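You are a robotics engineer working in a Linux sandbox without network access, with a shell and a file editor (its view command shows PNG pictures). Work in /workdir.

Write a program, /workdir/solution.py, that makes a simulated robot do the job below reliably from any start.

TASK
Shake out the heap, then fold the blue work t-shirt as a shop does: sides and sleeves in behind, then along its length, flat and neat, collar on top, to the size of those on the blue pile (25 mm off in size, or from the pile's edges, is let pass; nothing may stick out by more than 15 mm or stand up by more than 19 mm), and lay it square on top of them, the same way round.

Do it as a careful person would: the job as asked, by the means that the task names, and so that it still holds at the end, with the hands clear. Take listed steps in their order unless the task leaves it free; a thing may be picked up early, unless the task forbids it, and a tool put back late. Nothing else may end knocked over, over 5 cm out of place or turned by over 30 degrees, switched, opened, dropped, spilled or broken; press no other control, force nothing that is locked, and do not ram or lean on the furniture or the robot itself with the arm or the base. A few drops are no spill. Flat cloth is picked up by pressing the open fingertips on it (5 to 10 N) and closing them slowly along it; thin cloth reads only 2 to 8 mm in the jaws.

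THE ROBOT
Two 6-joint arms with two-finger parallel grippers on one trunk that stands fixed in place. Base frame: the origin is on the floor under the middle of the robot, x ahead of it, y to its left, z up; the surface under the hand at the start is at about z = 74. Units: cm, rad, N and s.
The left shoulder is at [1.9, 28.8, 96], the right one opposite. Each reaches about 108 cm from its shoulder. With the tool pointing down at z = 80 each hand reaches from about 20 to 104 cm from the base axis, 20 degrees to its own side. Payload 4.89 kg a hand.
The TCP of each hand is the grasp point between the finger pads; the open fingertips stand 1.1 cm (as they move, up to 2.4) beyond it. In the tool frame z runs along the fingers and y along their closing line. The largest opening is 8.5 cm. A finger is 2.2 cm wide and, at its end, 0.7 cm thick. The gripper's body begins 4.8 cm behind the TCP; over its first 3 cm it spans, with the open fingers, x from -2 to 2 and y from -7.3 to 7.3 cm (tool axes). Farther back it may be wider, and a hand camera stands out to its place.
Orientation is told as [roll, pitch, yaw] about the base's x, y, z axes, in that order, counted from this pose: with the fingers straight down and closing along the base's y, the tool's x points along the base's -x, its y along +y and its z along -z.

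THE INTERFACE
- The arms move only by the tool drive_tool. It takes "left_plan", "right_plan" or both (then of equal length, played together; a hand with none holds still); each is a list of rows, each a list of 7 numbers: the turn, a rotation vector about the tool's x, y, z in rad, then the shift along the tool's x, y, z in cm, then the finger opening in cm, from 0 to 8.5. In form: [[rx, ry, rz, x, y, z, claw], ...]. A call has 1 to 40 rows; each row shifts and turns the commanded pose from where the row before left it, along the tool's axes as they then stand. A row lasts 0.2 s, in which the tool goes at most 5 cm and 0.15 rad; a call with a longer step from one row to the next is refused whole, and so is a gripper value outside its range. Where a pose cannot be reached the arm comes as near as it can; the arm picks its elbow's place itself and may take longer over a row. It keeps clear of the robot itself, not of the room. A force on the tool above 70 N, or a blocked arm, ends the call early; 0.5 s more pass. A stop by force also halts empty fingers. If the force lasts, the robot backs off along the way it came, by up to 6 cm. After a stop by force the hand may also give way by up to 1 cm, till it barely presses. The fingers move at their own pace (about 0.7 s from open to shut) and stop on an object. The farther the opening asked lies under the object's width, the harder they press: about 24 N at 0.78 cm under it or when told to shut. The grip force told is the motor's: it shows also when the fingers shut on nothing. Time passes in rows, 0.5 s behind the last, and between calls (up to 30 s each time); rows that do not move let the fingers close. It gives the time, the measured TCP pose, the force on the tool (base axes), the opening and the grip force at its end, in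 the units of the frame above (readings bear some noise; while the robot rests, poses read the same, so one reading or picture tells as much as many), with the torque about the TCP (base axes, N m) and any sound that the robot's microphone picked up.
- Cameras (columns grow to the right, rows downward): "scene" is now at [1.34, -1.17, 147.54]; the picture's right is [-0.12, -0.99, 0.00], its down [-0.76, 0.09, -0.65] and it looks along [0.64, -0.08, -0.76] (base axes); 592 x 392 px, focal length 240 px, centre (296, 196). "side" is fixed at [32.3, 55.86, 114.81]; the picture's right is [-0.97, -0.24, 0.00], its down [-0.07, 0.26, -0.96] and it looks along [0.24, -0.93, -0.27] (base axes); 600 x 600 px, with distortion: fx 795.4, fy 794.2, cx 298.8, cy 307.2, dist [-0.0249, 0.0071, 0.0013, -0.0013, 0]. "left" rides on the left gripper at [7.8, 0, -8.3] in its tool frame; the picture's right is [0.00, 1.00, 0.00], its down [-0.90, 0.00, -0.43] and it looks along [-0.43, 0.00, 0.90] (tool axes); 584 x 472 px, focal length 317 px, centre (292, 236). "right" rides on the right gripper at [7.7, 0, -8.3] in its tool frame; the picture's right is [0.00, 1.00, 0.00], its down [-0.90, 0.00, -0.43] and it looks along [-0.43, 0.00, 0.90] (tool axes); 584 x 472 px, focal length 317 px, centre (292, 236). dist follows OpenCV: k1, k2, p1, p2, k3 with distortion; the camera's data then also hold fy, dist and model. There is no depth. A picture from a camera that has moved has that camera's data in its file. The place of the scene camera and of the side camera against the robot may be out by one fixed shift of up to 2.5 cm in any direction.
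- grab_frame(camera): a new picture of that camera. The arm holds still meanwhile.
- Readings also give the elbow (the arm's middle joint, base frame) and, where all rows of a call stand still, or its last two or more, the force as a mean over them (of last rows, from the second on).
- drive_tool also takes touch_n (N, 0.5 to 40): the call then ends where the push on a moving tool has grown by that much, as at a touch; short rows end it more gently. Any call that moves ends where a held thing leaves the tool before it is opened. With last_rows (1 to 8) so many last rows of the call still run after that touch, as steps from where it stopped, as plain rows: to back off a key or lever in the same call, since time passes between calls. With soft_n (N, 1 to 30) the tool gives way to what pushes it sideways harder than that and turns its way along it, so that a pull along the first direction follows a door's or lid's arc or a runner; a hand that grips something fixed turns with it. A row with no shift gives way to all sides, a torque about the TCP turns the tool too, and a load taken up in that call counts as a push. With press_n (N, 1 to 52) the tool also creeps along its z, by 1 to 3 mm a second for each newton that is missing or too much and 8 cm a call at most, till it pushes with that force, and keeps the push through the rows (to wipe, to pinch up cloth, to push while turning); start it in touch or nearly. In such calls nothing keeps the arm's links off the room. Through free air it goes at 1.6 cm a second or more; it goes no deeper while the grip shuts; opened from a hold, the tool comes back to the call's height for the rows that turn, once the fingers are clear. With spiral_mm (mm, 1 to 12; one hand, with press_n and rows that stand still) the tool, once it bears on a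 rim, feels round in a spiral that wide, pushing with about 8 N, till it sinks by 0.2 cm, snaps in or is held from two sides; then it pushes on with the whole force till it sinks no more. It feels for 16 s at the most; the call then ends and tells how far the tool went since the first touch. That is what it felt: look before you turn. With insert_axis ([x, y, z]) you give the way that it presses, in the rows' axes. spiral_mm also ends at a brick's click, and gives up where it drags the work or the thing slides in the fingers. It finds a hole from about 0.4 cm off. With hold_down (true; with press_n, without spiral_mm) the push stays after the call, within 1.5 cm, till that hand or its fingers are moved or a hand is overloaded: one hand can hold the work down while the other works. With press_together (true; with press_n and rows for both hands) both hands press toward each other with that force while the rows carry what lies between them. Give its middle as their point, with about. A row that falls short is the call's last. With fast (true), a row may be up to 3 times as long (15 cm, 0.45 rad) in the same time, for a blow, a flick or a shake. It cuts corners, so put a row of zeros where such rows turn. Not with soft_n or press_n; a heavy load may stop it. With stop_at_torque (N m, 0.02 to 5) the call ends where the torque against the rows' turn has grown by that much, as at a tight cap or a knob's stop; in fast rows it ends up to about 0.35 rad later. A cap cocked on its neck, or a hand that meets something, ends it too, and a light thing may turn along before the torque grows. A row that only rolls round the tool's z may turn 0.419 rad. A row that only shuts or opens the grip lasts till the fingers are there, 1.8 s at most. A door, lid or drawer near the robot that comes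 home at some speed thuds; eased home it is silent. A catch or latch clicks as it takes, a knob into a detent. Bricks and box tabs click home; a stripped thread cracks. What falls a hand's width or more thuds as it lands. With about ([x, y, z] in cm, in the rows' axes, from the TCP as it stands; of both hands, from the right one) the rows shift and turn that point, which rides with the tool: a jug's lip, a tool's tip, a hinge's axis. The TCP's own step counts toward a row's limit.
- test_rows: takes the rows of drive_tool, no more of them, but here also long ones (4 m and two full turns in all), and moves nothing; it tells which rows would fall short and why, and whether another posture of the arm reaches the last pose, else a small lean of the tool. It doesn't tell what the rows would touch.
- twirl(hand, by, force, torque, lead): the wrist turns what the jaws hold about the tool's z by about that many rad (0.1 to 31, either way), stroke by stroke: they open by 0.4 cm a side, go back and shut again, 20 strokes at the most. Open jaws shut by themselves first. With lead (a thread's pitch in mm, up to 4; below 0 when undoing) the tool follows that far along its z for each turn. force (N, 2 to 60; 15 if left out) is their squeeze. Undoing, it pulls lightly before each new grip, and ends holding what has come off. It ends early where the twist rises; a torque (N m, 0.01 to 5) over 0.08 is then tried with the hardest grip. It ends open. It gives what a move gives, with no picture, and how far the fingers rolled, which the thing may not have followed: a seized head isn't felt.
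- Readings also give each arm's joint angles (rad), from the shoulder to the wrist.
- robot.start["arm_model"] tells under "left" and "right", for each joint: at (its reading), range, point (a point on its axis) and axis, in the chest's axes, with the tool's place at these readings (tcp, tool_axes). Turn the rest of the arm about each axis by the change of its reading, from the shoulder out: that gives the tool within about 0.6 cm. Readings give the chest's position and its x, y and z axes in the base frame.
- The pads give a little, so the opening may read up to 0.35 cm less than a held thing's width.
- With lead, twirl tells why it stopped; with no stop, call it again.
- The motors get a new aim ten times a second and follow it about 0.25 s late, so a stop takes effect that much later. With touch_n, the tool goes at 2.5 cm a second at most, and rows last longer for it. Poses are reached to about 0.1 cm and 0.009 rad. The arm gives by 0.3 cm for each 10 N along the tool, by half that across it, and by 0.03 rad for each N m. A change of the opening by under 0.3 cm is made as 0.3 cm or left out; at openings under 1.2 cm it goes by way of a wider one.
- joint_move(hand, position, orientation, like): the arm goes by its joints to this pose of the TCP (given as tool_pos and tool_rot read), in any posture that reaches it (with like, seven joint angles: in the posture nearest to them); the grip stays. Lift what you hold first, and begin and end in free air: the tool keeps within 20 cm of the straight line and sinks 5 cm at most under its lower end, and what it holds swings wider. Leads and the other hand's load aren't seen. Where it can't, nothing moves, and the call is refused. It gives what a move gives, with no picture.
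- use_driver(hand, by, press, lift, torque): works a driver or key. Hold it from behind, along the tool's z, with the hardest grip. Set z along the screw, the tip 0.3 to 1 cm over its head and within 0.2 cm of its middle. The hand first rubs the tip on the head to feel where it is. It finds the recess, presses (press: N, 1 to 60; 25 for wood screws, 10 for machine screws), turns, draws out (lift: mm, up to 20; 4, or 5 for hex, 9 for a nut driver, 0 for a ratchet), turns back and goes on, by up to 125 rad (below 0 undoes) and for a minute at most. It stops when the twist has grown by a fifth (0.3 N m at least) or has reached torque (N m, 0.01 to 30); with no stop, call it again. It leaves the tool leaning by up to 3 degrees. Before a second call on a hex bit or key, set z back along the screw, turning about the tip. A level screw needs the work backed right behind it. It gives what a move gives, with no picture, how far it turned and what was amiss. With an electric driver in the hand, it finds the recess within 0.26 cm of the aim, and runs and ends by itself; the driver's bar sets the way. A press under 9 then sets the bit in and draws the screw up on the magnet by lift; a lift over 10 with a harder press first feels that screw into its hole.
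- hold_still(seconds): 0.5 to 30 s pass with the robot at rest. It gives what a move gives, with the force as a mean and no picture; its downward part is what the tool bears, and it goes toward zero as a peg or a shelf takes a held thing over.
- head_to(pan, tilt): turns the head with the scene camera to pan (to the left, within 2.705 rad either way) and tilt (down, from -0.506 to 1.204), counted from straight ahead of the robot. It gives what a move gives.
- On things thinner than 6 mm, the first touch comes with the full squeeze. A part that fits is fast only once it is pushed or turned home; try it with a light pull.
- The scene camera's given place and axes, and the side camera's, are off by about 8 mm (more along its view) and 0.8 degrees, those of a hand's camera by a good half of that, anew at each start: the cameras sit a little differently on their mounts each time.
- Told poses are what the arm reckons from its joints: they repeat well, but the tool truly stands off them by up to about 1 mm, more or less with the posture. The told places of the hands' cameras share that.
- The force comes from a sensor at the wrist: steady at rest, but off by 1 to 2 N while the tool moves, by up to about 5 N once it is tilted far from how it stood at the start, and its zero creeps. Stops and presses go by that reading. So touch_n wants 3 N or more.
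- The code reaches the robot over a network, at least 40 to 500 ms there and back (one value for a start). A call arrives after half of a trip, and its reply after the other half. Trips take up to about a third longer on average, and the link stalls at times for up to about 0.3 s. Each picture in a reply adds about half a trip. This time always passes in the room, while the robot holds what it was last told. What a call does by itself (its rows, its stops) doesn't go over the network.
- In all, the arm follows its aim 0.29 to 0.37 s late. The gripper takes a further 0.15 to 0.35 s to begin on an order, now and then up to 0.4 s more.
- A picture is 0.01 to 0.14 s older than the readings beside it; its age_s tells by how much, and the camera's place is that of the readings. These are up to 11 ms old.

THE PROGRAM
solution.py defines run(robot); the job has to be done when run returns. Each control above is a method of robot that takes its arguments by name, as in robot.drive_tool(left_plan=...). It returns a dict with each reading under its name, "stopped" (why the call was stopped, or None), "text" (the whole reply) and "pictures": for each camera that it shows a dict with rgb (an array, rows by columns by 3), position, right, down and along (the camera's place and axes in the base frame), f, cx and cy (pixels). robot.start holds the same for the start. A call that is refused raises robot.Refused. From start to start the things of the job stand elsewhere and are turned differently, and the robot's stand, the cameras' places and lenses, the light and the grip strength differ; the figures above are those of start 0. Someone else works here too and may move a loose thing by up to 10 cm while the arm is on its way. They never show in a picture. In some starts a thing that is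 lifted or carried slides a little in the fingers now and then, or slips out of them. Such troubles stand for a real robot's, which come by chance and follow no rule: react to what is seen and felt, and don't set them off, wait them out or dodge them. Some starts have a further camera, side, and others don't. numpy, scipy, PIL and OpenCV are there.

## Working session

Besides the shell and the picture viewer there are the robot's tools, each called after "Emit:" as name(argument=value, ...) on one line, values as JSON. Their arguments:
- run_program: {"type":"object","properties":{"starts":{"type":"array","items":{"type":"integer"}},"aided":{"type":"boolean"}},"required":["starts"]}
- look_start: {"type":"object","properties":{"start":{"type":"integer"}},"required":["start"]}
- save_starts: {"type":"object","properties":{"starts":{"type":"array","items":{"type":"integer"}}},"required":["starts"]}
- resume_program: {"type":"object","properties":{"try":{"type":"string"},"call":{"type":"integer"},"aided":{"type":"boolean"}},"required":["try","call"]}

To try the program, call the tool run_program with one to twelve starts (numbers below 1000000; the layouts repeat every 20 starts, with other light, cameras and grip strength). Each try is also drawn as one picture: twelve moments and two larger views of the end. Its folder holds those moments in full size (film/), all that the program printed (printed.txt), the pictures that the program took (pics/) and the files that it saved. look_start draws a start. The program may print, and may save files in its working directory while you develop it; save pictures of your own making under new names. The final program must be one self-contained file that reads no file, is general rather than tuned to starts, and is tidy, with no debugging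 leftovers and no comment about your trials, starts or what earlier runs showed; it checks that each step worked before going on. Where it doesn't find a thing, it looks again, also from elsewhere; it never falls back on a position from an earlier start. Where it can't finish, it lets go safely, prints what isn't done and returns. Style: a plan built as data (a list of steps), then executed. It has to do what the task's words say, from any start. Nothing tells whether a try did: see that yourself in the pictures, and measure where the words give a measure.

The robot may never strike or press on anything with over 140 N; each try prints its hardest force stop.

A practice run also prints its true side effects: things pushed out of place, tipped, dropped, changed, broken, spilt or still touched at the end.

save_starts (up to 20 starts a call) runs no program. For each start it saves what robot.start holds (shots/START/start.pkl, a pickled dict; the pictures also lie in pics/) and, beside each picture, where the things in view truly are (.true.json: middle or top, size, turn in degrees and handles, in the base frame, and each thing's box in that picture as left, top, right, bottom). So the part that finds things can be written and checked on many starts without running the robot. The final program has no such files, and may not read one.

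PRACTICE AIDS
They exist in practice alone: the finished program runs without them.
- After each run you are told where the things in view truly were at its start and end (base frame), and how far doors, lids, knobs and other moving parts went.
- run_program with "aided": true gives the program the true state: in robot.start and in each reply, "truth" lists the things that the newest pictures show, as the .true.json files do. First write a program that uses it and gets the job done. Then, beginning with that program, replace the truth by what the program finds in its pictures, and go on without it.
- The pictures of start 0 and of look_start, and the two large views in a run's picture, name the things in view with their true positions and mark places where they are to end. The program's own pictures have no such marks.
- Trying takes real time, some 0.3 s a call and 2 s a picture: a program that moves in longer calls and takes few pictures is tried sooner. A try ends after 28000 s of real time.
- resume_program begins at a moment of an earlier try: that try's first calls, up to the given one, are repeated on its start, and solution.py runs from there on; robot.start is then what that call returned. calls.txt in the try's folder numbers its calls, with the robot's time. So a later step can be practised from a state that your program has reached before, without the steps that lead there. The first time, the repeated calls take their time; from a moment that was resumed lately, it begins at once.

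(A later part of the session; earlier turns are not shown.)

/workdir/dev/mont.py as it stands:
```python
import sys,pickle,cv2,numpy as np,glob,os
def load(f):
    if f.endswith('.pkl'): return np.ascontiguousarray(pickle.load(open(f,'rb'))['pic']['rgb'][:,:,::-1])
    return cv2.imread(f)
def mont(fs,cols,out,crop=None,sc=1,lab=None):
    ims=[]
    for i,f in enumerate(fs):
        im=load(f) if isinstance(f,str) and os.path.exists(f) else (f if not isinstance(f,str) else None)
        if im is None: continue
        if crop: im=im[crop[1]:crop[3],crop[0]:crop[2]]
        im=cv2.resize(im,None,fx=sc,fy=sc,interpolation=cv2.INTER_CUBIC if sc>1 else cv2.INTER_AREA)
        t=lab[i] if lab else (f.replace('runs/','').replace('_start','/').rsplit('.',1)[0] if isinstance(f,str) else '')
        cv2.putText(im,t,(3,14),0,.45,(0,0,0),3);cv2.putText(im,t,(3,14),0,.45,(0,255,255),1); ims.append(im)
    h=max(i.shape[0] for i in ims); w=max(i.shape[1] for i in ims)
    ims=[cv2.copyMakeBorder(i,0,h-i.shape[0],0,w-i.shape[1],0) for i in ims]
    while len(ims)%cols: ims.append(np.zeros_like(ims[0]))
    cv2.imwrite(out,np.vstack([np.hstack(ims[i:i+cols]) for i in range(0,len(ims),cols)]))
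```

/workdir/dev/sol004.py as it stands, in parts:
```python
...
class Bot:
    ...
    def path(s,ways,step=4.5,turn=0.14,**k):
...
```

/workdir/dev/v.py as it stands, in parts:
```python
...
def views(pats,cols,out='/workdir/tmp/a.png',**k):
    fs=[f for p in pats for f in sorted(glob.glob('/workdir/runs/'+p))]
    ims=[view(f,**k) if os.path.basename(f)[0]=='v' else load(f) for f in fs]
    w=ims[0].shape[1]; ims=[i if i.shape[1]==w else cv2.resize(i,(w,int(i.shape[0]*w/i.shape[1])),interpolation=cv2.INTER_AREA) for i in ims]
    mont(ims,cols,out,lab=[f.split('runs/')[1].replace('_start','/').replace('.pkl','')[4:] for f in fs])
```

```bash
cd /workdir; cat src/hooks.py; cat dev/v.py; cat runs/010*/log.txt | cut -c1-260
```

```text
# ---- practice-only logging
import time as _time, pickle as _pickle, traceback as _tb
_LOG=open('log.txt','w'); _TXT=open('texts.txt','w'); np.set_printoptions(legacy='1.25')
def _f(x):
    if isinstance(x,Frame): return f'F({x.origin[0]:.1f},{x.origin[1]:.1f},{np.degrees(x.angle):.1f}deg,{x.length:.1f}x{x.width:.1f})'
    if isinstance(x,np.ndarray): return str(np.round(x,1).tolist()).replace(' ','')
    if isinstance(x,(tuple,list)): return '('+','.join(map(_f,x))+')'
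    if isinstance(x,dict): return _f(list(x.values()))
    return str(round(x,2)) if isinstance(x,float) else str(x)
def log(*a): print(*map(_f,a),file=_LOG,flush=True)
class _Stop(BaseException): pass
_S=dict(n=0,truth='',t0=None,cap=1e9,last=None,step='',stop_at=())
_call=Arms.call
def _logged(s,name,**k):
    t=_time.time(); t0=s.reading['t']
    if _S['t0'] is None: _S['t0']=t0
    o=_call(s,name,**k); _S['n']+=1; L=s.reading; n=_S['n']
    tr=[x for x in (o.get('truth') or []) if x.get('name','').startswith('blue')]
    if name=='grab_frame':
        _pickle.dump({'pic':o['pictures'][k['camera']],'truth':o.get('truth'),'mount':s.mount_error.get(k['camera'])},open(f'p{n:03d}.pkl','wb'))
        if tr:
            x=str([tr[0][a] for a in ('top_z','own_corners','neck','lies_open')]).replace(' ',''); _S['last']=tr[0]
            if x!=_S['truth']: log(f'#{n} pic',k['camera'],x)
            _S['truth']=x
        return o
    extra=[l[:150] for l in o.get('text','').split('\n') if 'reach' in l or 'short' in l or 'sound' in l]
    log(f"#{n} t={L['t']} dt={L['t']-t0:.1f} n={max([len(v) for a,v in k.items() if a.endswith('plan')]+[0])} r={_time.time()-t:.0f}", *[f"|{np.round(L[h+'_tool_pos'],1).tolist()} w={L[h+'_grip_width']} F={np.round(L[h+'_wrist_force']).astype(int).tolist()}".replace(', ',',') for h in HANDS],(o.get('stopped') or '')[:90],*extra)
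    _TXT.write(f'#{n} {name} '+o.get('text','')+'\n'); _TXT.flush()
    return o
Arms.call=_logged
def keep(name,view,mask=None,marks=()):
    _pickle.dump({'view':np.ascontiguousarray(np.clip(view[:,:,::-1],0,255).astype('u1')),'mask':mask,'marks':marks,'truth':_S['last']},open(f"v{_S['n']:03d}_{name}.pkl",'wb'))
def _wrap(name,after):
    f=globals()[name]
    def g(*a,**k):
        r=f(*a,**k); after(r,*a,**k); return r
    globals()[name]=g
_wrap('survey',lambda r,job,*a,**k:keep(_S['step'],*r))
_wrap('see_pile',lambda r,job,p:log('  pile',r,job.pile_z))
_wrap('calibrate',lambda r,job:log('  mount',job.arms.mount_error['left']*[10,10,10,1000,1000,1000]))
_wrap('hang',lambda r,job:log('  hang',r,job.arms.span(),'print',job.print_seen))
_wrap('fit_neck',lambda r,*a,**k:log('  neck',r))
_wrap('collar_frame',lambda r,m,a:log('  collar',r,[(round(edge(r[0],m,v,1),1),round(edge(r[0],m,v,-1),1)) for v in range(6,int(r[0].length),6)]))
_wrap('corner_pairs',lambda r,*a:log('  pairs',r[:3]))
_pinch=pinch
def pinch(arms,grips,**k):
    log('  pinch',list(grips),grips); _pinch(arms,grips,**k)
def _step(step):
    do=step.do; tag=do.__name__
    def g(job):
        t=job.arms.reading['t']-(_S['t0'] or 0)
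        if t>_S['cap'] and tag in ('shake_out','take_hem'): log('CAP'); raise _Stop()
        _S['step']=tag; log('STEP',tag,job.shirt)
        try: do(job)
        except Setback as e:
            log('SETBACK',tag,e)
            if any(w in str(e) for w in _S.get('go_on',())): return
            if tag in _S['stop_at']: raise _Stop()
            raise
        if tag=='lay_on_pile': _final(job)
    step.do=g
def _final(job):
    pics=look_down(job.arms,job.pile.at(job.pile.length/2),(0.02,0.5)); P=job.pile
    keep('pile',plan_view(pics,job.pile_z+1.2)[0],None,[[P.at(a,c) for a,c in ((0,-P.width/2),(0,P.width/2),(P.length,P.width/2),(P.length,-P.width/2))]])
    job.arms.move([dict(left=camera_aim([P.at(P.length/2)[0],4,90],1.1,1.57))]); job.arms.picture('left')
for _s in PLAN: _step(_s)
_run=run
def run(robot):
    try: _run(robot)
    except _Stop: pass
    except Exception: log('CRASH',_tb.format_exc()); raise
import sys,glob,pickle,cv2,numpy as np,os
sys.path.insert(0,'/workdir/dev')
from mont import mont,load
def view(f,x=(26,110),y=(-52,34),sc=1.25,edge=False):
    d=pickle.load(open(f,'rb')); im=(255*(d['view']/255.)**.85).astype('u1')
    if f.endswith('pile.pkl'): x,y=(30,90),(14,74); sc*=84/60
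    im=cv2.resize(im,None,fx=sc,fy=sc,interpolation=cv2.INTER_CUBIC); k=4*sc
    if edge and d['mask'] is not None:
        for c in cv2.findContours(d['mask'].astype('u1'),0,1)[0]: cv2.polylines(im,[(c*sc).astype('i4')],True,(0,255,255),1)
    for m in d['marks']:
        P=((np.atleast_2d(np.array(m,float))[:,:2]-[16,-64])[:,::-1]*k).astype('i4')
        if len(P)==1: cv2.circle(im,tuple(map(int,P[0])),4,(0,0,255),1)
        else: cv2.polylines(im,[P],len(P)>2,(0,255,0),1)
    im=np.ascontiguousarray(im[int((x[0]-16)*k):int((x[1]-16)*k),int((y[0]+64)*k):int((y[1]+64)*k)][::-1,::-1])
    for a in range(30,110,10): cv2.putText(im,f'-{a}',(0,int((x[1]-a)*k)+3),0,.33,(0,0,200),1)
    for a in range(-50,80,10): cv2.putText(im,f'|{a}',(int((y[1]-a)*k)-1,im.shape[0]-3),0,.33,(0,0,200),1)
    return im
def views(pats,cols,out='/workdir/tmp/a.png',**k):
    fs=[f for p in pats for f in sorted(glob.glob('/workdir/runs/'+p))]
    ims=[view(f,**k) if os.path.basename(f)[0]=='v' else load(f) for f in fs]
    w=ims[0].shape[1]; ims=[i if i.shape[1]==w else cv2.resize(i,(w,int(i.shape[0]*w/i.shape[1])),interpolation=cv2.INTER_AREA) for i in ims]
    mont(ims,cols,out,lab=[f.split('runs/')[1].replace('_start','/').replace('.pkl','')[4:] for f in fs])
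STEP find_pile None
#1 t=82.3 dt=1.3 n=0 r=1 |[52.2,44.1,108.0] w=4.53 F=[0,0,0] |[52.3,-44.1,108.2] w=4.47 F=[-1,-1,0] 
#2 t=85.2 dt=2.9 n=2 r=3 |[60.0,40.0,115.1] w=8.53 F=[-1,1,-1] |[39.9,-37.9,115.9] w=4.08 F=[0,0,0] 
#3 pic left [77.1,[[50.3,-39.2,74.3],[50.5,9.5,75.0],[96.9,18.1,76.0],[95.3,-46.6,75.7]],[86.4,-16.3,74.6],0.73]
#4 t=87.0 dt=1.8 n=3 r=2 |[66.4,40.0,119.6] w=8.53 F=[1,0,0] |[40.0,-38.0,116.0] w=4.08 F=[0,0,0] 
  neck (F(77.5,49.5,194.5deg,0.0x0.0),0.47)
  collar (F(77.6,49.0,194.5deg,36.2x27.8),0.47) ((14.2,14.1),(14.0,13.9),(13.9,13.7),(13.4,13.2),(13.6,13.1))
  pile F(77.6,49.0,194.5deg,36.2x27.8) 77.0
#6 t=89.9 dt=2.9 n=4 r=3 |[60.2,44.4,87.4] w=0.0 F=[0,0,0] |[40.0,-38.0,116.0] w=4.08 F=[0,0,0] 
#7 t=94.2 dt=4.3 n=10 r=9 |[60.2,44.3,80.1] w=0.0 F=[0,0,3] |[40.0,-38.0,116.0] w=4.08 F=[0,0,0] stopped in row 9 (left hand): the force on the tool changed by as much as was asked; the c
#8 t=96.0 dt=1.8 n=1 r=5 |[60.2,44.4,90.0] w=4.0 F=[0,0,0] |[40.0,-38.0,116.0] w=4.08 F=[0,0,0] 
#9 t=98.2 dt=2.2 n=3 r=3 |[68.3,44.5,115.8] w=8.53 F=[0,0,0] |[40.0,-38.0,116.0] w=4.08 F=[0,0,0] 
#11 t=99.8 dt=1.6 n=2 r=2 |[64.7,44.5,113.2] w=8.53 F=[0,0,0] |[40.0,-38.0,116.0] w=4.08 F=[0,1,0] 
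#13 t=101.8 dt=2.0 n=3 r=2 |[64.9,14.3,113.5] w=8.53 F=[-1,0,0] |[39.9,-38.0,116.0] w=4.08 F=[0,0,0] 
#15 t=103.6 dt=1.8 n=3 r=2 |[67.6,38.5,93.0] w=8.53 F=[0,0,0] |[40.0,-37.9,116.0] w=4.08 F=[0,0,0] 
#17 t=105.9 dt=2.3 n=5 r=2 |[60.4,34.0,91.1] w=8.53 F=[1,-1,0] |[40.0,-38.0,116.0] w=4.08 F=[0,0,0] 
#19 t=107.6 dt=1.7 n=3 r=2 |[48.2,23.9,110.4] w=8.53 F=[0,-1,0] |[40.0,-38.0,116.0] w=4.08 F=[0,0,0] 
#21 t=109.7 dt=2.1 n=4 r=3 |[61.2,35.7,111.6] w=8.53 F=[1,0,0] |[40.0,-38.0,116.0] w=4.08 F=[0,1,0] 
#23 t=111.7 dt=2.0 n=4 r=2 |[61.8,34.2,112.3] w=8.53 F=[0,0,0] |[40.0,-38.0,116.0] w=4.08 F=[0,1,0] 
  mount [-1.3,3.0,-4.7,-0.1,-1.8,-1.4]
#25 t=113.8 dt=2.1 n=5 r=2 |[63.8,44.4,115.3] w=8.53 F=[-1,0,0] |[40.0,-38.0,116.0] w=4.08 F=[0,1,0] 
#27 t=115.5 dt=1.7 n=2 r=2 |[68.3,44.5,118.2] w=8.53 F=[0,0,0] |[40.0,-37.9,115.9] w=4.08 F=[0,0,0] 
  neck (F(77.5,49.2,196.0deg,0.0x0.0),0.47)
  collar (F(77.6,49.0,196.0deg,35.9x27.5),0.47) ((14.1,13.9),(13.9,13.8),(13.5,13.6),(13.2,13.3),(13.2,13.4))
  pile F(77.6,49.0,196.0deg,35.9x27.5) 77.66
STEP take_hem None
#29 t=118.0 dt=2.5 n=5 r=3 |[60.2,-9.1,115.0] w=8.53 F=[0,0,0] |[40.0,-38.0,116.0] w=4.08 F=[0,0,0] 
#31 t=119.6 dt=1.6 n=2 r=2 |[66.4,-8.9,119.5] w=8.53 F=[0,0,0] |[40.0,-38.0,116.0] w=4.08 F=[0,0,0] 
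  pairs ((2.8,[[51.2,-39.0],[50.8,8.5]]),(2.1,[[101.0,-48.2],[100.2,19.0]]),(2.04,[[96.5,-49.2],[100.2,19.0]]))
  pinch (left,right) (([51.8,7.6],-3.13),([52.1,-37.9],3.15))
#33 t=124.1 dt=4.5 n=15 r=12 |[52.3,7.7,76.5] w=4.0 F=[0,0,3] |[52.1,-37.9,76.6] w=4.05 F=[0,0,0] 
#34 t=131.4 dt=7.3 n=8 r=92 |[52.4,7.6,76.6] w=0.35 F=[0,-2,7] |[52.1,-37.8,76.6] w=0.45 F=[1,3,7] 
#35 t=134.4 dt=3.0 n=10 r=34 |[46.5,19.0,149.8] w=0.33 F=[0,0,0] |[46.2,-23.1,149.6] w=0.25 F=[0,2,-1] 
#36 t=136.5 dt=2.1 n=20 r=16 |[46.4,21.2,149.8] w=0.33 F=[1,-3,0] |[46.2,-25.2,149.7] w=0.25 F=[0,4,-1] stopped in row 4 (left hand): the force on the tool changed by as much as was asked; the c
#37 t=139.9 dt=3.4 n=12 r=29 |[46.0,20.6,150.0] w=0.33 F=[1,-2,0] |[46.0,-24.7,150.0] w=0.25 F=[0,3,0] 
#38 pic scene [150.2,[[46.5,-23.3,148.0],[46.2,18.6,149.3],[47.0,22.6,92.8],[43.6,-27.2,93.5]],[48.1,-3.4,84.0],0.09]
  hang (63.0,False) 45.27 print True
#39 t=146.8 dt=6.9 n=25 r=57 |[97.9,9.7,89.5] w=4.47 F=[1,0,0] |[98.1,-35.4,89.8] w=4.53 F=[0,1,0] 
#40 t=150.1 dt=3.3 n=7 r=3 |[40.1,45.9,116.0] w=3.95 F=[1,0,0] |[40.2,-37.7,116.1] w=4.0 F=[0,0,0] 
#41 t=153.2 dt=3.1 n=6 r=4 |[60.1,-9.0,114.8] w=8.53 F=[-1,0,0] |[40.0,-38.0,116.0] w=4.0 F=[0,0,0] 
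#42 pic left [76.9,[[100.6,-35.0,74.5],[101.6,9.0,74.9],[44.8,11.1,75.7],[45.6,-40.0,76.1]],[35.0,-15.1,74.2],0.93]
#43 t=155.0 dt=1.8 n=2 r=2 |[66.4,-9.0,119.6] w=8.53 F=[1,0,0] |[39.9,-38.1,115.9] w=4.0 F=[0,0,0] 
  pairs ((1.79,[[44.0,15.2],[33.5,-22.5]]),(1.67,[[44.0,15.2],[46.0,-43.8]]),(1.56,[[33.2,-8.0],[46.0,-43.8]]))
  pinch (left,right) (([45.0,14.5],-3.41),([34.9,-22.4],2.87))
#45 t=159.5 dt=4.5 n=15 r=9 |[45.2,14.3,76.6] w=4.05 F=[0,0,6] |[34.8,-22.3,76.7] w=4.0 F=[0,0,0] 
#46 t=166.8 dt=7.3 n=8 r=63 |[45.2,14.3,76.7] w=0.33 F=[0,0,8] |[34.8,-22.3,76.6] w=0.4 F=[1,2,8] 
#47 t=170.2 dt=3.4 n=11 r=28 |[46.2,15.1,149.8] w=0.33 F=[0,-1,-1] |[46.0,-19.4,149.7] w=0.4 F=[0,1,-1] 
#48 t=173.2 dt=3.0 n=24 r=19 |[46.3,19.7,149.8] w=0.33 F=[1,-3,-1] |[46.1,-24.0,149.6] w=0.4 F=[0,4,-1] stopped in row 6 (left hand): the force on the tool changed by as much as was asked; the c
#49 t=176.7 dt=3.5 n=12 r=22 |[46.0,19.3,150.0] w=0.33 F=[0,-2,-1] |[46.0,-23.2,150.1] w=0.4 F=[0,3,0] 
#50 pic scene [151.4,[[48.7,-15.7,80.9],[44.3,23.9,93.0],[48.0,18.5,147.8],[45.9,-28.4,118.9]],[46.0,-15.3,148.2],0.09]
  hang (64.5,False) 42.47 print False
#51 t=183.6 dt=6.9 n=25 r=82 |[98.2,8.5,89.7] w=4.47 F=[1,0,0] |[97.9,-34.2,89.5] w=4.45 F=[0,1,-1] 
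#52 t=186.0 dt=2.4 n=7 r=4 |[40.1,46.2,116.0] w=3.95 F=[1,0,0] |[40.0,-38.0,115.8] w=4.05 F=[1,0,0] 
#53 t=188.1 dt=2.1 n=6 r=2 |[60.0,-9.0,115.0] w=8.53 F=[0,0,0] |[40.0,-38.1,116.1] w=4.05 F=[0,0,0] 
#54 pic left [76.7,[[32.3,-30.9,74.1],[44.2,14.2,74.2],[99.6,11.4,75.0],[71.9,-43.4,74.3]],[100.7,-25.5,74.2],0.89]
#55 t=189.7 dt=1.6 n=2 r=2 |[66.4,-8.9,119.6] w=8.53 F=[1,0,0] |[40.0,-38.0,116.0] w=4.05 F=[0,0,0] 
  pairs ((2.87,[[32.2,-30.5],[45.0,14.0]]),(1.78,[[70.2,-43.5],[85.5,10.2]]),(1.75,[[70.2,-43.5],[99.5,12.2]]))
  pinch (left,right) (([45.6,12.7],-3.42),([33.6,-30.0],2.87))
#57 t=194.3 dt=4.6 n=15 r=10 |[46.1,12.9,76.5] w=4.05 F=[0,0,2] |[33.9,-29.9,76.6] w=4.05 F=[0,0,0] 
#58 t=197.6 dt=3.3 n=8 r=32 |[46.1,12.8,76.6] w=0.35 F=[-2,-3,9] |[33.8,-29.8,76.6] w=0.33 F=[2,2,7] 
#59 t=200.8 dt=3.2 n=11 r=29 |[46.0,18.7,149.8] w=0.33 F=[0,-1,-1] |[46.3,-22.6,149.6] w=0.28 F=[1,2,-1] 
#60 t=203.2 dt=2.4 n=21 r=20 |[46.2,21.8,149.6] w=0.33 F=[1,-4,0] |[46.3,-25.5,149.7] w=0.28 F=[0,4,-1] stopped in row 5 (right hand): the force on the tool changed by as much as was asked; the 
#61 t=206.5 dt=3.3 n=12 r=26 |[45.9,21.0,150.1] w=0.33 F=[0,-2,-1] |[46.1,-25.1,149.9] w=0.28 F=[0,3,-1] 
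#62 pic scene [149.2,[[46.7,-23.5,147.7],[46.2,18.7,148.1],[44.3,21.4,92.0],[43.5,-26.3,92.9]],[48.3,-4.8,83.5],0.08]
  hang (63.5,True) 46.14 print True
STEP turn_round None
#63 t=213.1 dt=6.6 n=19 r=48 |[41.1,2.9,89.6] w=4.47 F=[0,0,0] |[87.2,2.9,89.7] w=4.47 F=[1,1,0] 
#64 t=215.7 dt=2.6 n=7 r=3 |[40.0,46.0,115.9] w=4.08 F=[0,0,0] |[40.0,-37.8,116.2] w=3.95 F=[0,0,0] 
#65 t=218.7 dt=3.0 n=6 r=3 |[60.3,-8.9,115.2] w=8.53 F=[-1,0,-1] |[40.0,-38.2,116.0] w=3.95 F=[0,0,0] 
#66 pic left [81.8,[[86.8,4.9,75.0],[42.2,5.8,74.6],[50.0,9.8,74.4],[63.9,-44.5,74.9]],[49.6,-15.3,74.2],0.47]
#67 t=221.2 dt=2.5 n=2 r=2 |[66.5,-8.9,119.4] w=8.53 F=[1,0,0] |[40.0,-38.0,116.0] w=3.95 F=[1,0,0] 
  pinch (left,right) (([86.3,3.0],-1.6),([43.0,4.1],1.54))
#69 t=224.6 dt=3.4 n=11 r=9 |[86.4,3.2,76.7] w=4.0 F=[0,0,0] |[43.0,4.2,76.8] w=3.95 F=[0,0,3] 
#70 t=231.9 dt=7.3 n=8 r=111 |[86.3,3.0,76.6] w=0.33 F=[-1,-2,7] |[43.1,4.2,76.7] w=0.47 F=[2,1,6] 
#71 t=235.9 dt=4.0 n=15 r=54 |[45.8,18.2,149.3] w=0.33 F=[1,0,-1] |[46.2,-22.2,149.5] w=0.45 F=[0,2,-1] 
#72 t=238.7 dt=2.8 n=21 r=33 |[45.8,22.2,149.4] w=0.33 F=[1,-3,0] |[46.3,-26.1,149.6] w=0.45 F=[0,4,-1] stopped in row 6 (left hand): the force on the tool changed by as much as was asked; the c
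#73 t=242.1 dt=3.4 n=12 r=37 |[46.0,21.6,150.0] w=0.33 F=[0,-2,-1] |[46.0,-25.6,150.0] w=0.45 F=[0,3,-1] 
#74 pic scene [149.3,[[46.5,19.9,148.9],[46.3,-24.2,148.5],[49.2,-24.8,91.9],[43.8,22.4,93.1]],[45.6,0.6,82.6],0.08]
  hang (63.75,True) 47.16 print False
STEP lay_face_down None
#75 t=252.2 dt=10.1 n=40 r=139 |[84.4,20.0,92.2] w=3.05 F=[0,0,0] |[101.7,-9.4,78.1] w=0.4 F=[0,1,0] 
#76 t=254.7 dt=2.5 n=7 r=24 |[84.2,19.9,92.0] w=3.05 F=[0,0,0] |[92.0,-31.6,92.0] w=3.0 F=[0,0,0] 
#77 t=257.4 dt=2.7 n=9 r=4 |[60.2,-9.1,115.1] w=8.53 F=[-1,0,0] |[40.0,-38.0,116.0] w=4.05 F=[0,0,0] 
#78 pic left [77.2,[[103.0,1.7,76.0],[106.3,-8.4,76.3],[54.9,-33.4,74.1],[50.7,13.5,76.6]],[40.6,-14.2,74.2],0.71]
#79 t=259.0 dt=1.6 n=2 r=2 |[66.4,-8.9,119.5] w=8.53 F=[1,0,0] |[40.0,-38.0,116.0] w=4.0 F=[0,1,0] 
  neck (F(38.7,-14.3,7.1deg,0.0x0.0),0.22)
STEP fold_sides F(38.7,-14.3,10.5deg,68.6x0.0)
#81 t=260.6 dt=1.6 n=1 r=2 |[66.5,-8.9,119.5] w=8.53 F=[0,0,0] |[40.1,-38.0,116.1] w=4.0 F=[0,0,0] 
  pinch (left) (([52.4,16.1],0.18))
#82 t=262.9 dt=2.3 n=7 r=9 |[52.4,16.1,76.8] w=3.52 F=[-1,0,5] |[40.0,-38.0,116.1] w=4.0 F=[0,0,0] 
#83 t=270.2 dt=7.3 n=8 r=160 |[52.5,16.0,76.8] w=0.35 F=[1,0,7] |[40.0,-38.0,116.1] w=4.0 F=[0,0,0] 
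#84 t=273.7 dt=3.5 n=11 r=65 |[57.7,-12.3,86.5] w=3.05 F=[0,0,0] |[40.0,-38.0,116.1] w=4.0 F=[0,0,-1] 
#85 t=276.0 dt=2.3 n=7 r=11 |[40.0,45.8,116.2] w=4.05 F=[0,0,-1] |[40.0,-38.0,116.1] w=4.0 F=[0,0,0] 
  pinch (right) (([60.1,-36.1],0.18))
#86 t=278.3 dt=2.3 n=7 r=12 |[40.0,45.8,116.3] w=4.05 F=[0,0,0] |[60.0,-36.1,76.7] w=3.52 F=[0,0,3] 
#87 t=285.6 dt=7.3 n=8 r=146 |[40.0,45.8,116.3] w=4.05 F=[0,0,0] |[60.1,-36.0,76.8] w=0.65 F=[2,1,7] 
#88 t=289.1 dt=3.5 n=10 r=34 |[40.0,45.8,116.3] w=4.05 F=[0,0,0] |[55.5,-12.0,86.7] w=3.0 F=[-1,-1,-1] 
#89 t=291.3 dt=2.2 n=6 r=3 |[60.1,-9.0,114.9] w=8.47 F=[0,0,-1] |[40.1,-37.9,116.1] w=4.0 F=[0,0,0] 
#90 pic left [77.8,[[103.0,1.6,75.9],[106.0,-8.2,76.6],[52.9,-20.9,76.3],[55.0,-8.5,74.5]],[41.0,-13.8,74.2],0.56]
#91 t=292.8 dt=1.5 n=2 r=2 |[66.4,-8.9,119.6] w=8.47 F=[0,0,0] |[40.0,-38.0,116.0] w=4.0 F=[0,0,0] 
  neck (F(39.4,-14.7,10.5deg,0.0x0.0),0.38)
  collar (F(39.2,-13.7,10.5deg,67.5x30.9),0.38) ((14.9,14.8),(15.2,14.2),(15.1,15.1),(15.2,15.8),(15.3,15.9),(15.8,15.8),(15.7,15.0),(15.5,14.5),(14.1,13.6),(12.7,12.9),(11.2,12.1))
SETBACK fold_sides the sides have not folded in evenly
STEP fold_length F(39.2,-13.7,10.5deg,67.5x30.9)
  pinch (left,right) (([103.2,8.0],0.18),([106.7,-11.8],0.18))
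#93 t=296.8 dt=4.0 n=11 r=7 |[102.2,7.8,77.0] w=4.47 F=[2,-1,1] |[105.2,-12.2,77.0] w=4.53 F=[1,4,8] 
#94 t=304.0 dt=7.2 n=8 r=111 |[103.6,7.9,76.6] w=0.45 F=[-2,0,14] |[105.4,-12.1,76.6] w=0.35 F=[3,3,37] 
#95 t=313.6 dt=9.6 n=18 r=161 |[43.4,-0.3,88.0] w=4.53 F=[0,0,-1] |[47.6,-24.5,85.9] w=4.33 F=[0,0,-1] 
#96 t=316.4 dt=2.8 n=10 r=13 |[60.1,-8.9,115.1] w=8.53 F=[-1,0,-1] |[39.9,-37.9,116.1] w=4.0 F=[0,0,0] 
#97 pic left [80.9,[[38.9,1.9,76.4],[48.0,-29.6,74.2],[49.3,-23.3,75.0],[52.4,-10.4,74.5]],[38.2,-15.5,74.2],0.31]
#98 t=318.0 dt=1.6 n=2 r=2 |[66.4,-9.0,119.6] w=8.53 F=[0,-1,0] |[40.0,-38.0,116.0] w=4.0 F=[0,0,0] 
  neck (F(36.8,-15.8,7.5deg,0.0x0.0),0.23)
  collar (F(36.6,-14.4,7.5deg,34.7x32.2),0.23) ((15.9,15.8),(15.9,16.6),(15.8,15.7),(16.2,16.0),(16.2,15.9))
SETBACK fold_length the folded shirt is not the size of the pile
STEP lay_on_pile F(36.6,-14.4,7.5deg,34.7x32.2)
#100 t=321.3 dt=3.3 n=5 r=4 |[64.0,44.0,115.1] w=8.53 F=[-1,0,-1] |[39.9,-38.2,116.0] w=4.0 F=[0,0,0] 
#102 t=323.9 dt=2.6 n=2 r=2 |[68.5,44.2,118.2] w=8.53 F=[0,-1,0] |[40.1,-37.9,116.0] w=4.0 F=[0,0,0] 
  neck (F(77.5,49.2,196.0deg,0.0x0.0),0.47)
  collar (F(77.5,49.1,196.0deg,35.9x27.5),0.47) ((14.2,13.9),(13.9,13.8),(13.6,13.6),(13.2,13.3),(13.2,13.4))
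  pile F(77.5,49.1,196.0deg,35.9x27.5) 77.66
  pinch (left,right) (([41.5,0.2],-3.01),([45.1,-27.0],3.27))
#104 t=329.2 dt=5.3 n=15 r=20 |[41.8,-0.0,76.9] w=6.0 F=[0,0,0] |[45.1,-27.0,76.8] w=6.0 F=[0,0,0] 
#105 t=332.0 dt=2.8 n=8 r=50 |[41.8,-0.2,76.9] w=0.6 F=[0,-2,10] |[45.2,-26.9,76.8] w=0.45 F=[0,2,10] 
#106 t=337.1 dt=5.1 n=21 r=53 |[38.9,52.1,111.9] w=0.53 F=[1,-2,-1] |[46.8,26.0,111.3] w=0.4 F=[1,3,0] 
#107 t=341.0 dt=3.9 n=15 r=38 |[66.6,60.4,81.3] w=0.53 F=[0,-1,0] |[74.3,33.9,81.5] w=0.35 F=[0,4,2] 
#108 t=343.6 dt=2.6 n=5 r=22 |[62.6,63.3,93.7] w=4.53 F=[0,0,0] |[72.0,31.0,93.9] w=4.53 F=[1,3,0] 
#109 t=346.3 dt=2.7 n=8 r=2 |[64.1,44.2,115.3] w=8.53 F=[-1,0,-1] |[40.1,-38.0,116.0] w=4.0 F=[0,0,0] 
#110 pic left [82.8,[[69.5,69.8,77.7],[72.9,33.0,76.3],[70.9,33.5,79.4],[59.4,51.0,78.5]],[75.7,49.1,78.1],0.33]
#111 t=347.9 dt=1.6 n=2 r=1 |[68.6,44.1,118.1] w=8.53 F=[0,0,0] |[40.1,-38.0,115.9] w=4.0 F=[0,0,0] 
#113 t=349.6 dt=1.7 n=2 r=1 |[64.0,44.1,115.3] w=8.53 F=[0,1,0] |[40.0,-38.0,116.0] w=4.0 F=[0,1,0] 
#115 t=351.2 dt=1.6 n=2 r=1 |[68.5,44.1,118.0] w=8.53 F=[0,0,0] |[40.0,-38.1,116.0] w=4.0 F=[0,0,0] 
#117 t=353.6 dt=2.4 n=6 r=2 |[60.6,15.2,88.2] w=8.53 F=[0,-1,0] |[40.0,-38.1,115.9] w=4.0 F=[0,0,0] 
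#119 t=355.9 dt=2.3 n=6 r=2 |[40.0,46.1,115.8] w=4.0 F=[0,0,-1] |[40.0,-38.0,116.0] w=4.0 F=[0,1,-1] 
```

```bash
cd /workdir; python -c "import sys; sys.path.insert(0,'dev'); from v import *; views(['010*/v079*','010*/v091*','010*/v098*','010*/v*pile*'],2,sc=2.2)"; ls runs/010*; ls runs/010*/film | head -20
```

```text
calls.txt
film
film.png
log.txt
p003.pkl
p005.pkl
p010.pkl
p012.pkl
p014.pkl
p016.pkl
p018.pkl
p020.pkl
p022.pkl
p024.pkl
p026.pkl
p028.pkl
p030.pkl
p032.pkl
p038.pkl
p042.pkl
p044.pkl
p050.pkl
p054.pkl
p056.pkl
p062.pkl
p066.pkl
p068.pkl
p074.pkl
p078.pkl
p080.pkl
p090.pkl
p092.pkl
p097.pkl
p099.pkl
p101.pkl
p103.pkl
p110.pkl
p112.pkl
p114.pkl
p116.pkl
p118.pkl
pics
printed.txt
solution.py
texts.txt
v032_take_hem.pkl
v044_take_hem.pkl
v056_take_hem.pkl
v068_turn_round.pkl
v080_lay_face_down.pkl
v092_fold_sides.pkl
v099_fold_length.pkl
v116_pile.pkl
00_81s.png
01_87s.png
02_106s.png
03_118s.png
04_140s.png
05_160s.png
06_188s.png
07_207s.png
08_242s.png
09_274s.png
10_332s.png
11_356s.png
```

View /workdir/tmp/a.png

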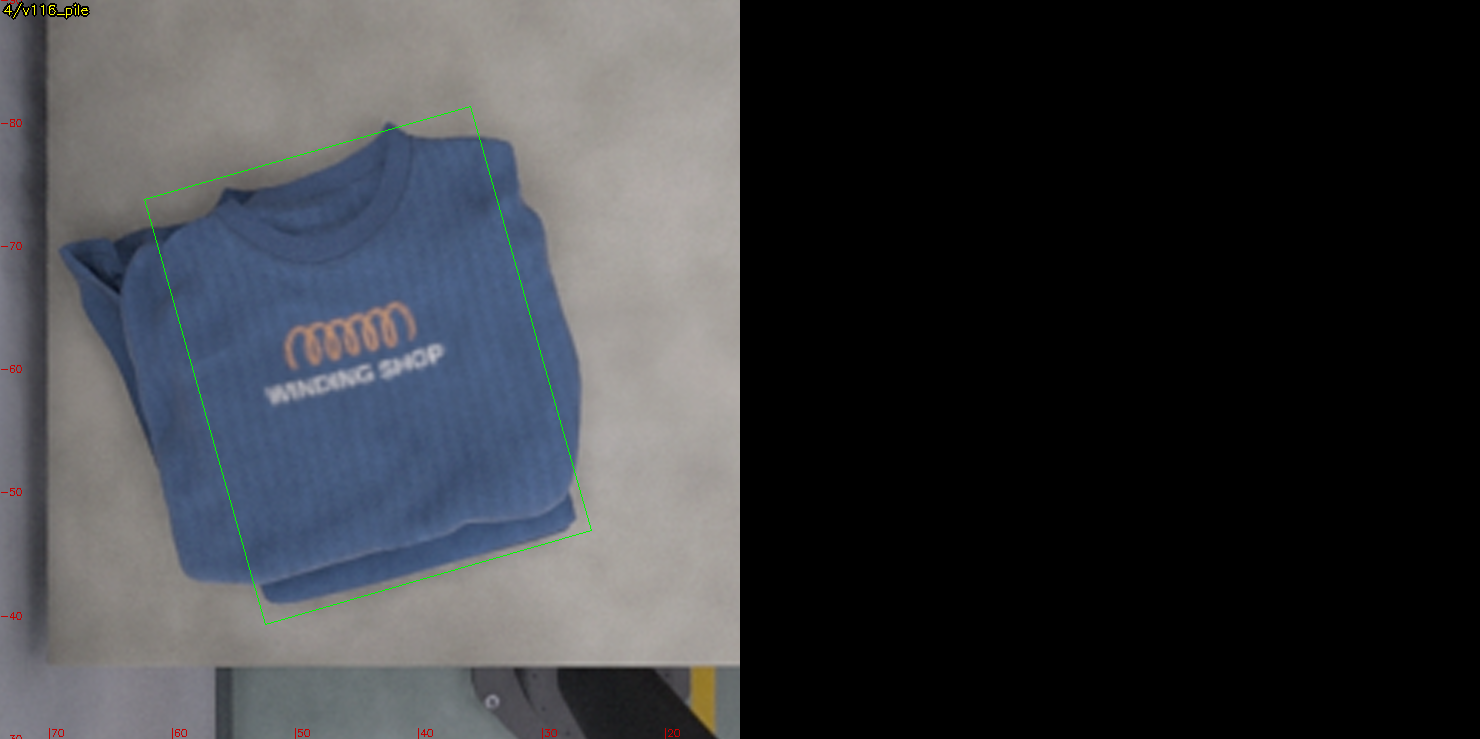

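```bash
cd /workdir; python -c "import sys; sys.path.insert(0,'dev'); from v import *; views(['010*/v080*','010*/v092*','010*/v099*','009*/v*'],3,sc=1.7,y=(-48,24),x=(30,112))"; ls runs/009* runs/008*
```

```text
runs/008_start4:
calls.txt
film
film.png
log.txt
p002.pkl
p004.pkl
p006.pkl
p008.pkl
p010.pkl
p012.pkl
p014.pkl
p016.pkl
p018.pkl
p020.pkl
p022.pkl
p024.pkl
p027.pkl
p030.pkl
p032.pkl
p035.pkl
p037.pkl
p040.pkl
p042.pkl
p047.pkl
p049.pkl
p053.pkl
p056.pkl
p058.pkl
p062.pkl
p064.pkl
p065.pkl
p068.pkl
p070.pkl
pics
printed.txt
solution.py
texts.txt
v002_pile.pkl
v020_pile.pkl
v024_s1.pkl
v037_flat.pkl
v042_brushed.pkl
v049_strip.pkl
v058_pack.pkl
v068_pile.pkl

runs/009_start4:
calls.txt
film
film.png
log.txt
p002.pkl
p004.pkl
p006.pkl
p008.pkl
p010.pkl
p012.pkl
p014.pkl
p016.pkl
p018.pkl
p020.pkl
p022.pkl
p024.pkl
p026.pkl
p028.pkl
p032.pkl
p035.pkl
p037.pkl
p040.pkl
p042.pkl
p048.pkl
p050.pkl
p055.pkl
p058.pkl
p060.pkl
p065.pkl
p067.pkl
p068.pkl
p071.pkl
p073.pkl
p075.pkl
pics
printed.txt
solution.py
texts.txt
v004_pile.pkl
v024_pile.pkl
v028_s1.pkl
v042_flat.pkl
v050_strip.pkl
v060_pack.pkl
v073_pile.pkl
```

View /workdir/tmp/a.png

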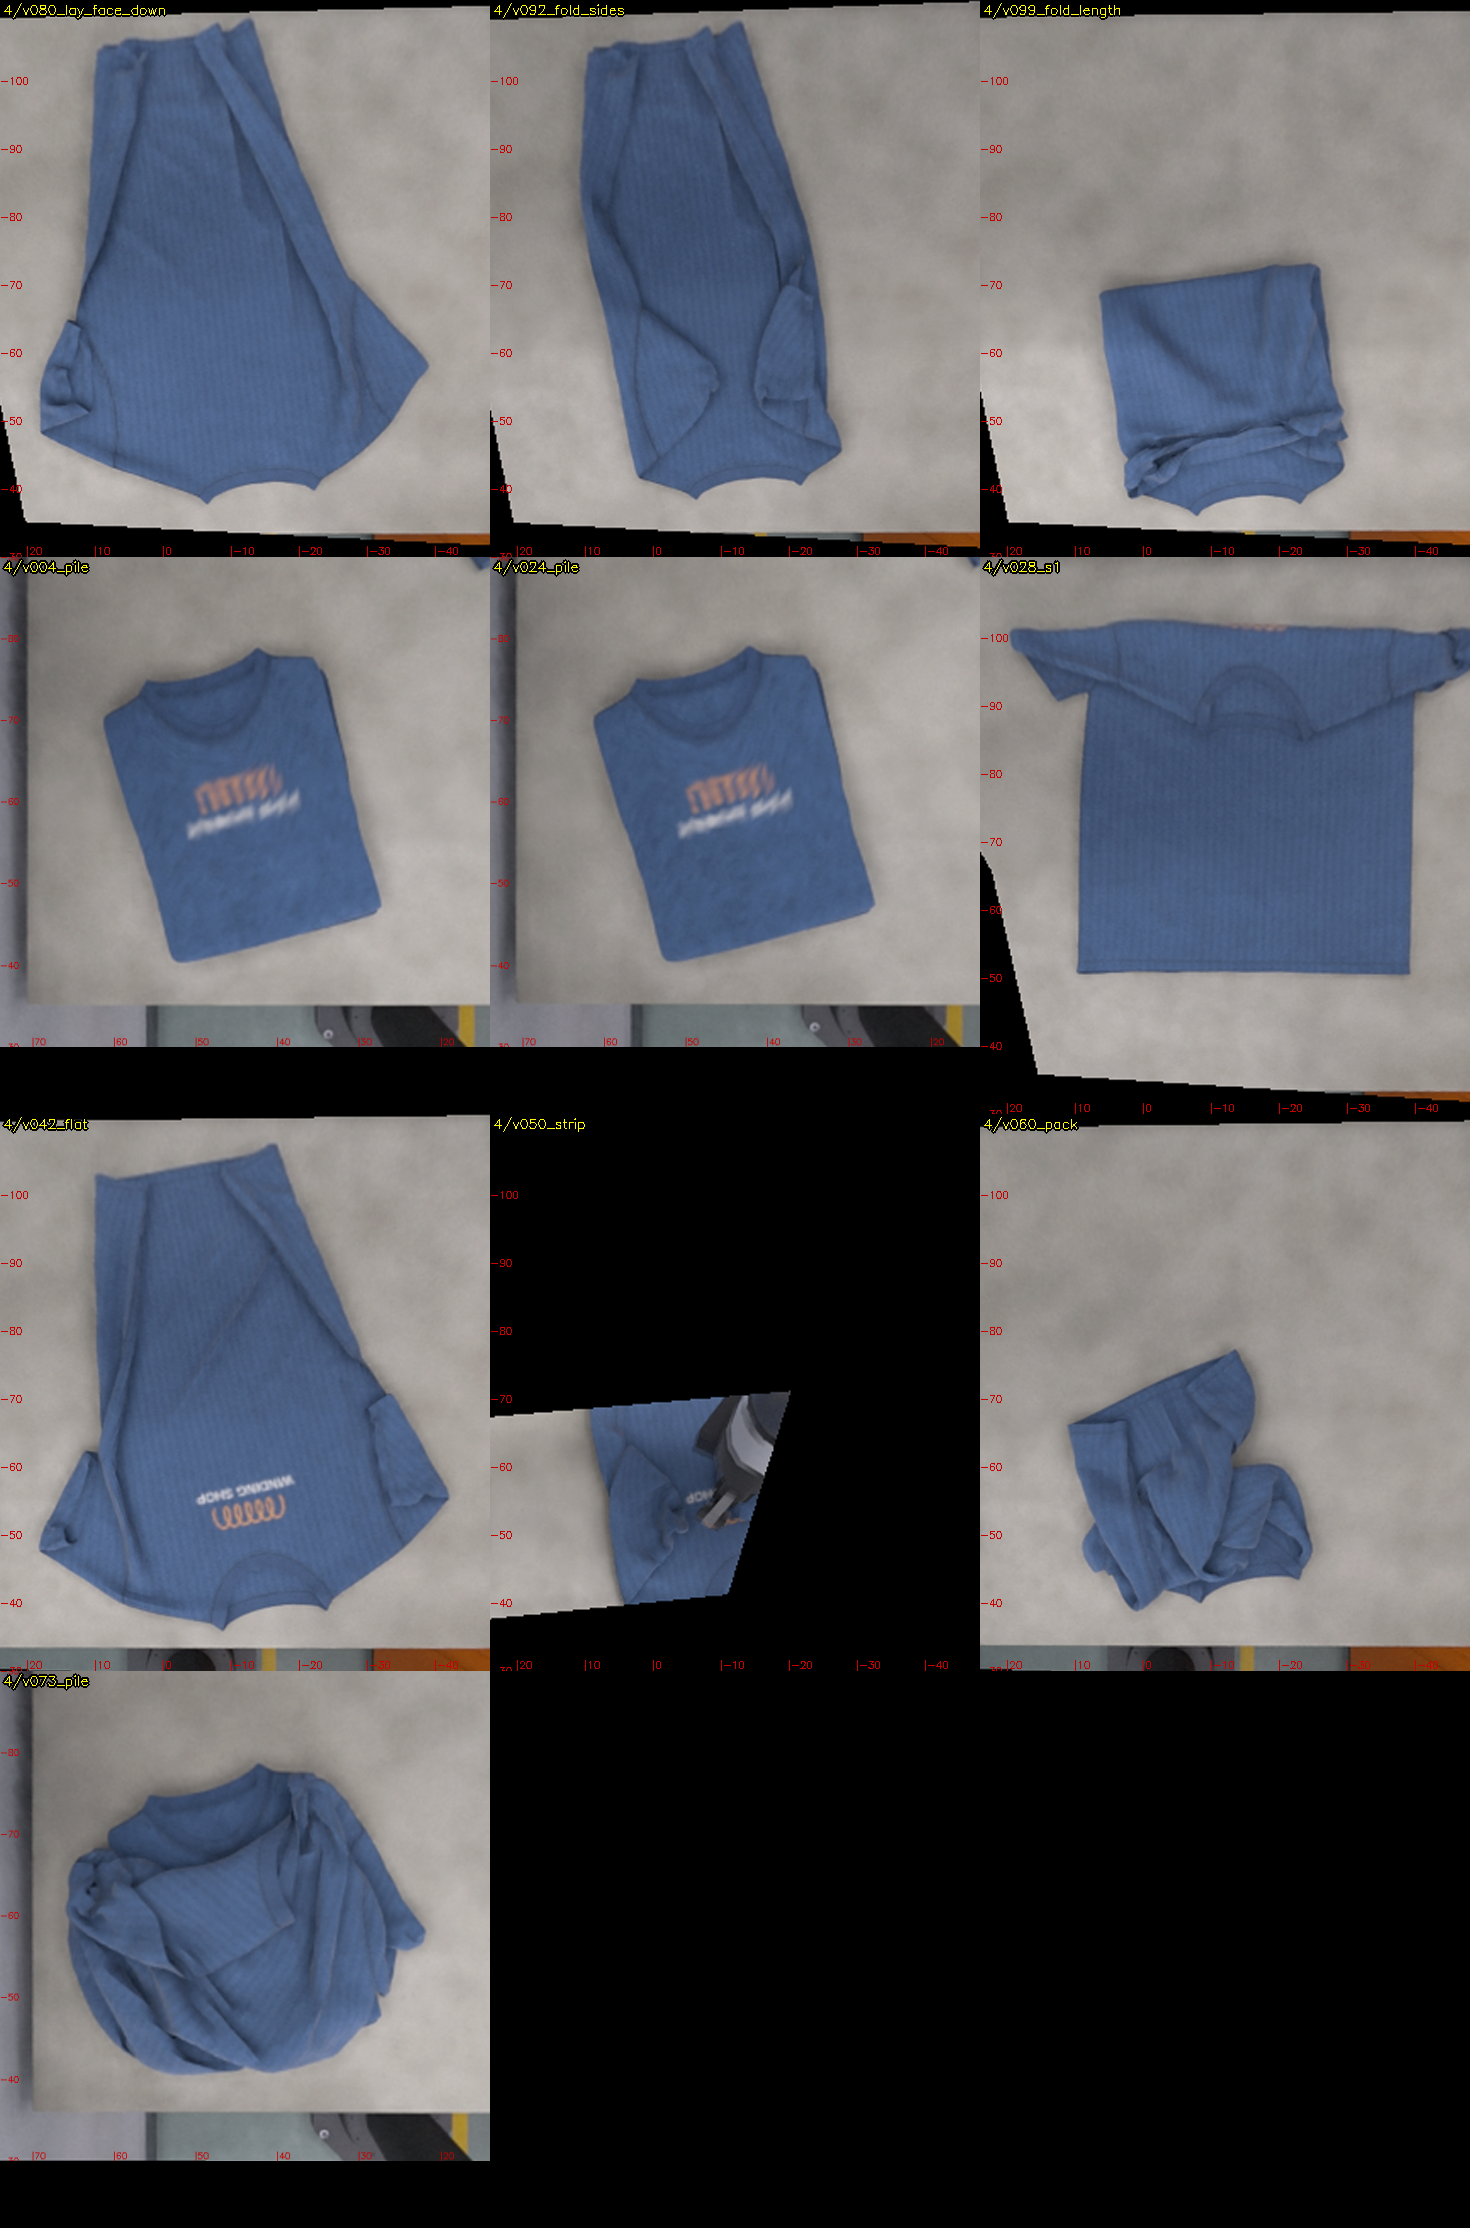

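```bash
cd /workdir; python - <<'E'
import pickle,cv2,numpy as np,glob
d=pickle.load(open('runs/010_start4/p118.pkl','rb')); im=d['pic']['rgb'][:,:,::-1]
print(d['pic']['position'],d['pic']['along']); print([ {k:v for k,v in t.items()} for t in d['truth']])
a=cv2.resize(im,None,fx=2,fy=2,interpolation=cv2.INTER_CUBIC)
cv2.imwrite('tmp/a.png',a)
E
which gcc g++ cc clang; python -c "import numba" ; python -c "import mujoco"; python -c "import torch"; nproc; free -g; pip list 2>/dev/null | head -50; cat runs/010*/printed.txt
```

```text
[60.63  3.95 89.89] [ 0.0041  0.8933 -0.4496]
[{'name': 'blue work t-shirt', 'centre': [59.5, 46.1, 78.6], 'corners': [[77.5, 33.0, 80.4], [69.9, 70.4, 75.7], [42.0, 59.6, 75.9], [49.8, 29.0, 80.2]], 'top_z': 82.8, 'own_corners': [[69.5, 69.8, 77.7], [72.9, 33.0, 76.3], [70.9, 33.5, 79.4], [59.4, 51.0, 78.5]], 'lies_open': 0.33, 'neck': [75.7, 49.1, 78.1]}, {'name': 'folded work t-shirt', 'centre': [60.1, 44.4, 76.9], 'size': [28.6, 37.2, 2.0], 'yaw': -74.0, 'tilt': 0, 'foot_top_z': [76.0, 77.9]}, {'name': 'folded work t-shirt', 'centre': [60.5, 43.9, 74.9], 'size': [28.6, 37.2, 2.0], 'yaw': -77.0, 'tilt': 0, 'foot_top_z': [73.6, 76.2]}]
2
               total        used        free      shared  buff/cache   available
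Mem:               3           0           3           0           0           3
Swap:              0           0           0
The shirt lies folded on the pile.which: no gcc in (/usr/local/sbin:/usr/local/bin:/usr/sbin:/usr/bin:/sbin:/bin)
which: no g++ in (/usr/local/sbin:/usr/local/bin:/usr/sbin:/usr/bin:/sbin:/bin)
which: no cc in (/usr/local/sbin:/usr/local/bin:/usr/sbin:/usr/bin:/sbin:/bin)
which: no clang in (/usr/local/sbin:/usr/local/bin:/usr/sbin:/usr/bin:/sbin:/bin)
Traceback (most recent call last):
  File "<string>", line 1, in <module>
    import numba
ModuleNotFoundError: No module named 'numba'
Traceback (most recent call last):
  File "<string>", line 1, in <module>
    import torch
ModuleNotFoundError: No module named 'torch'
```

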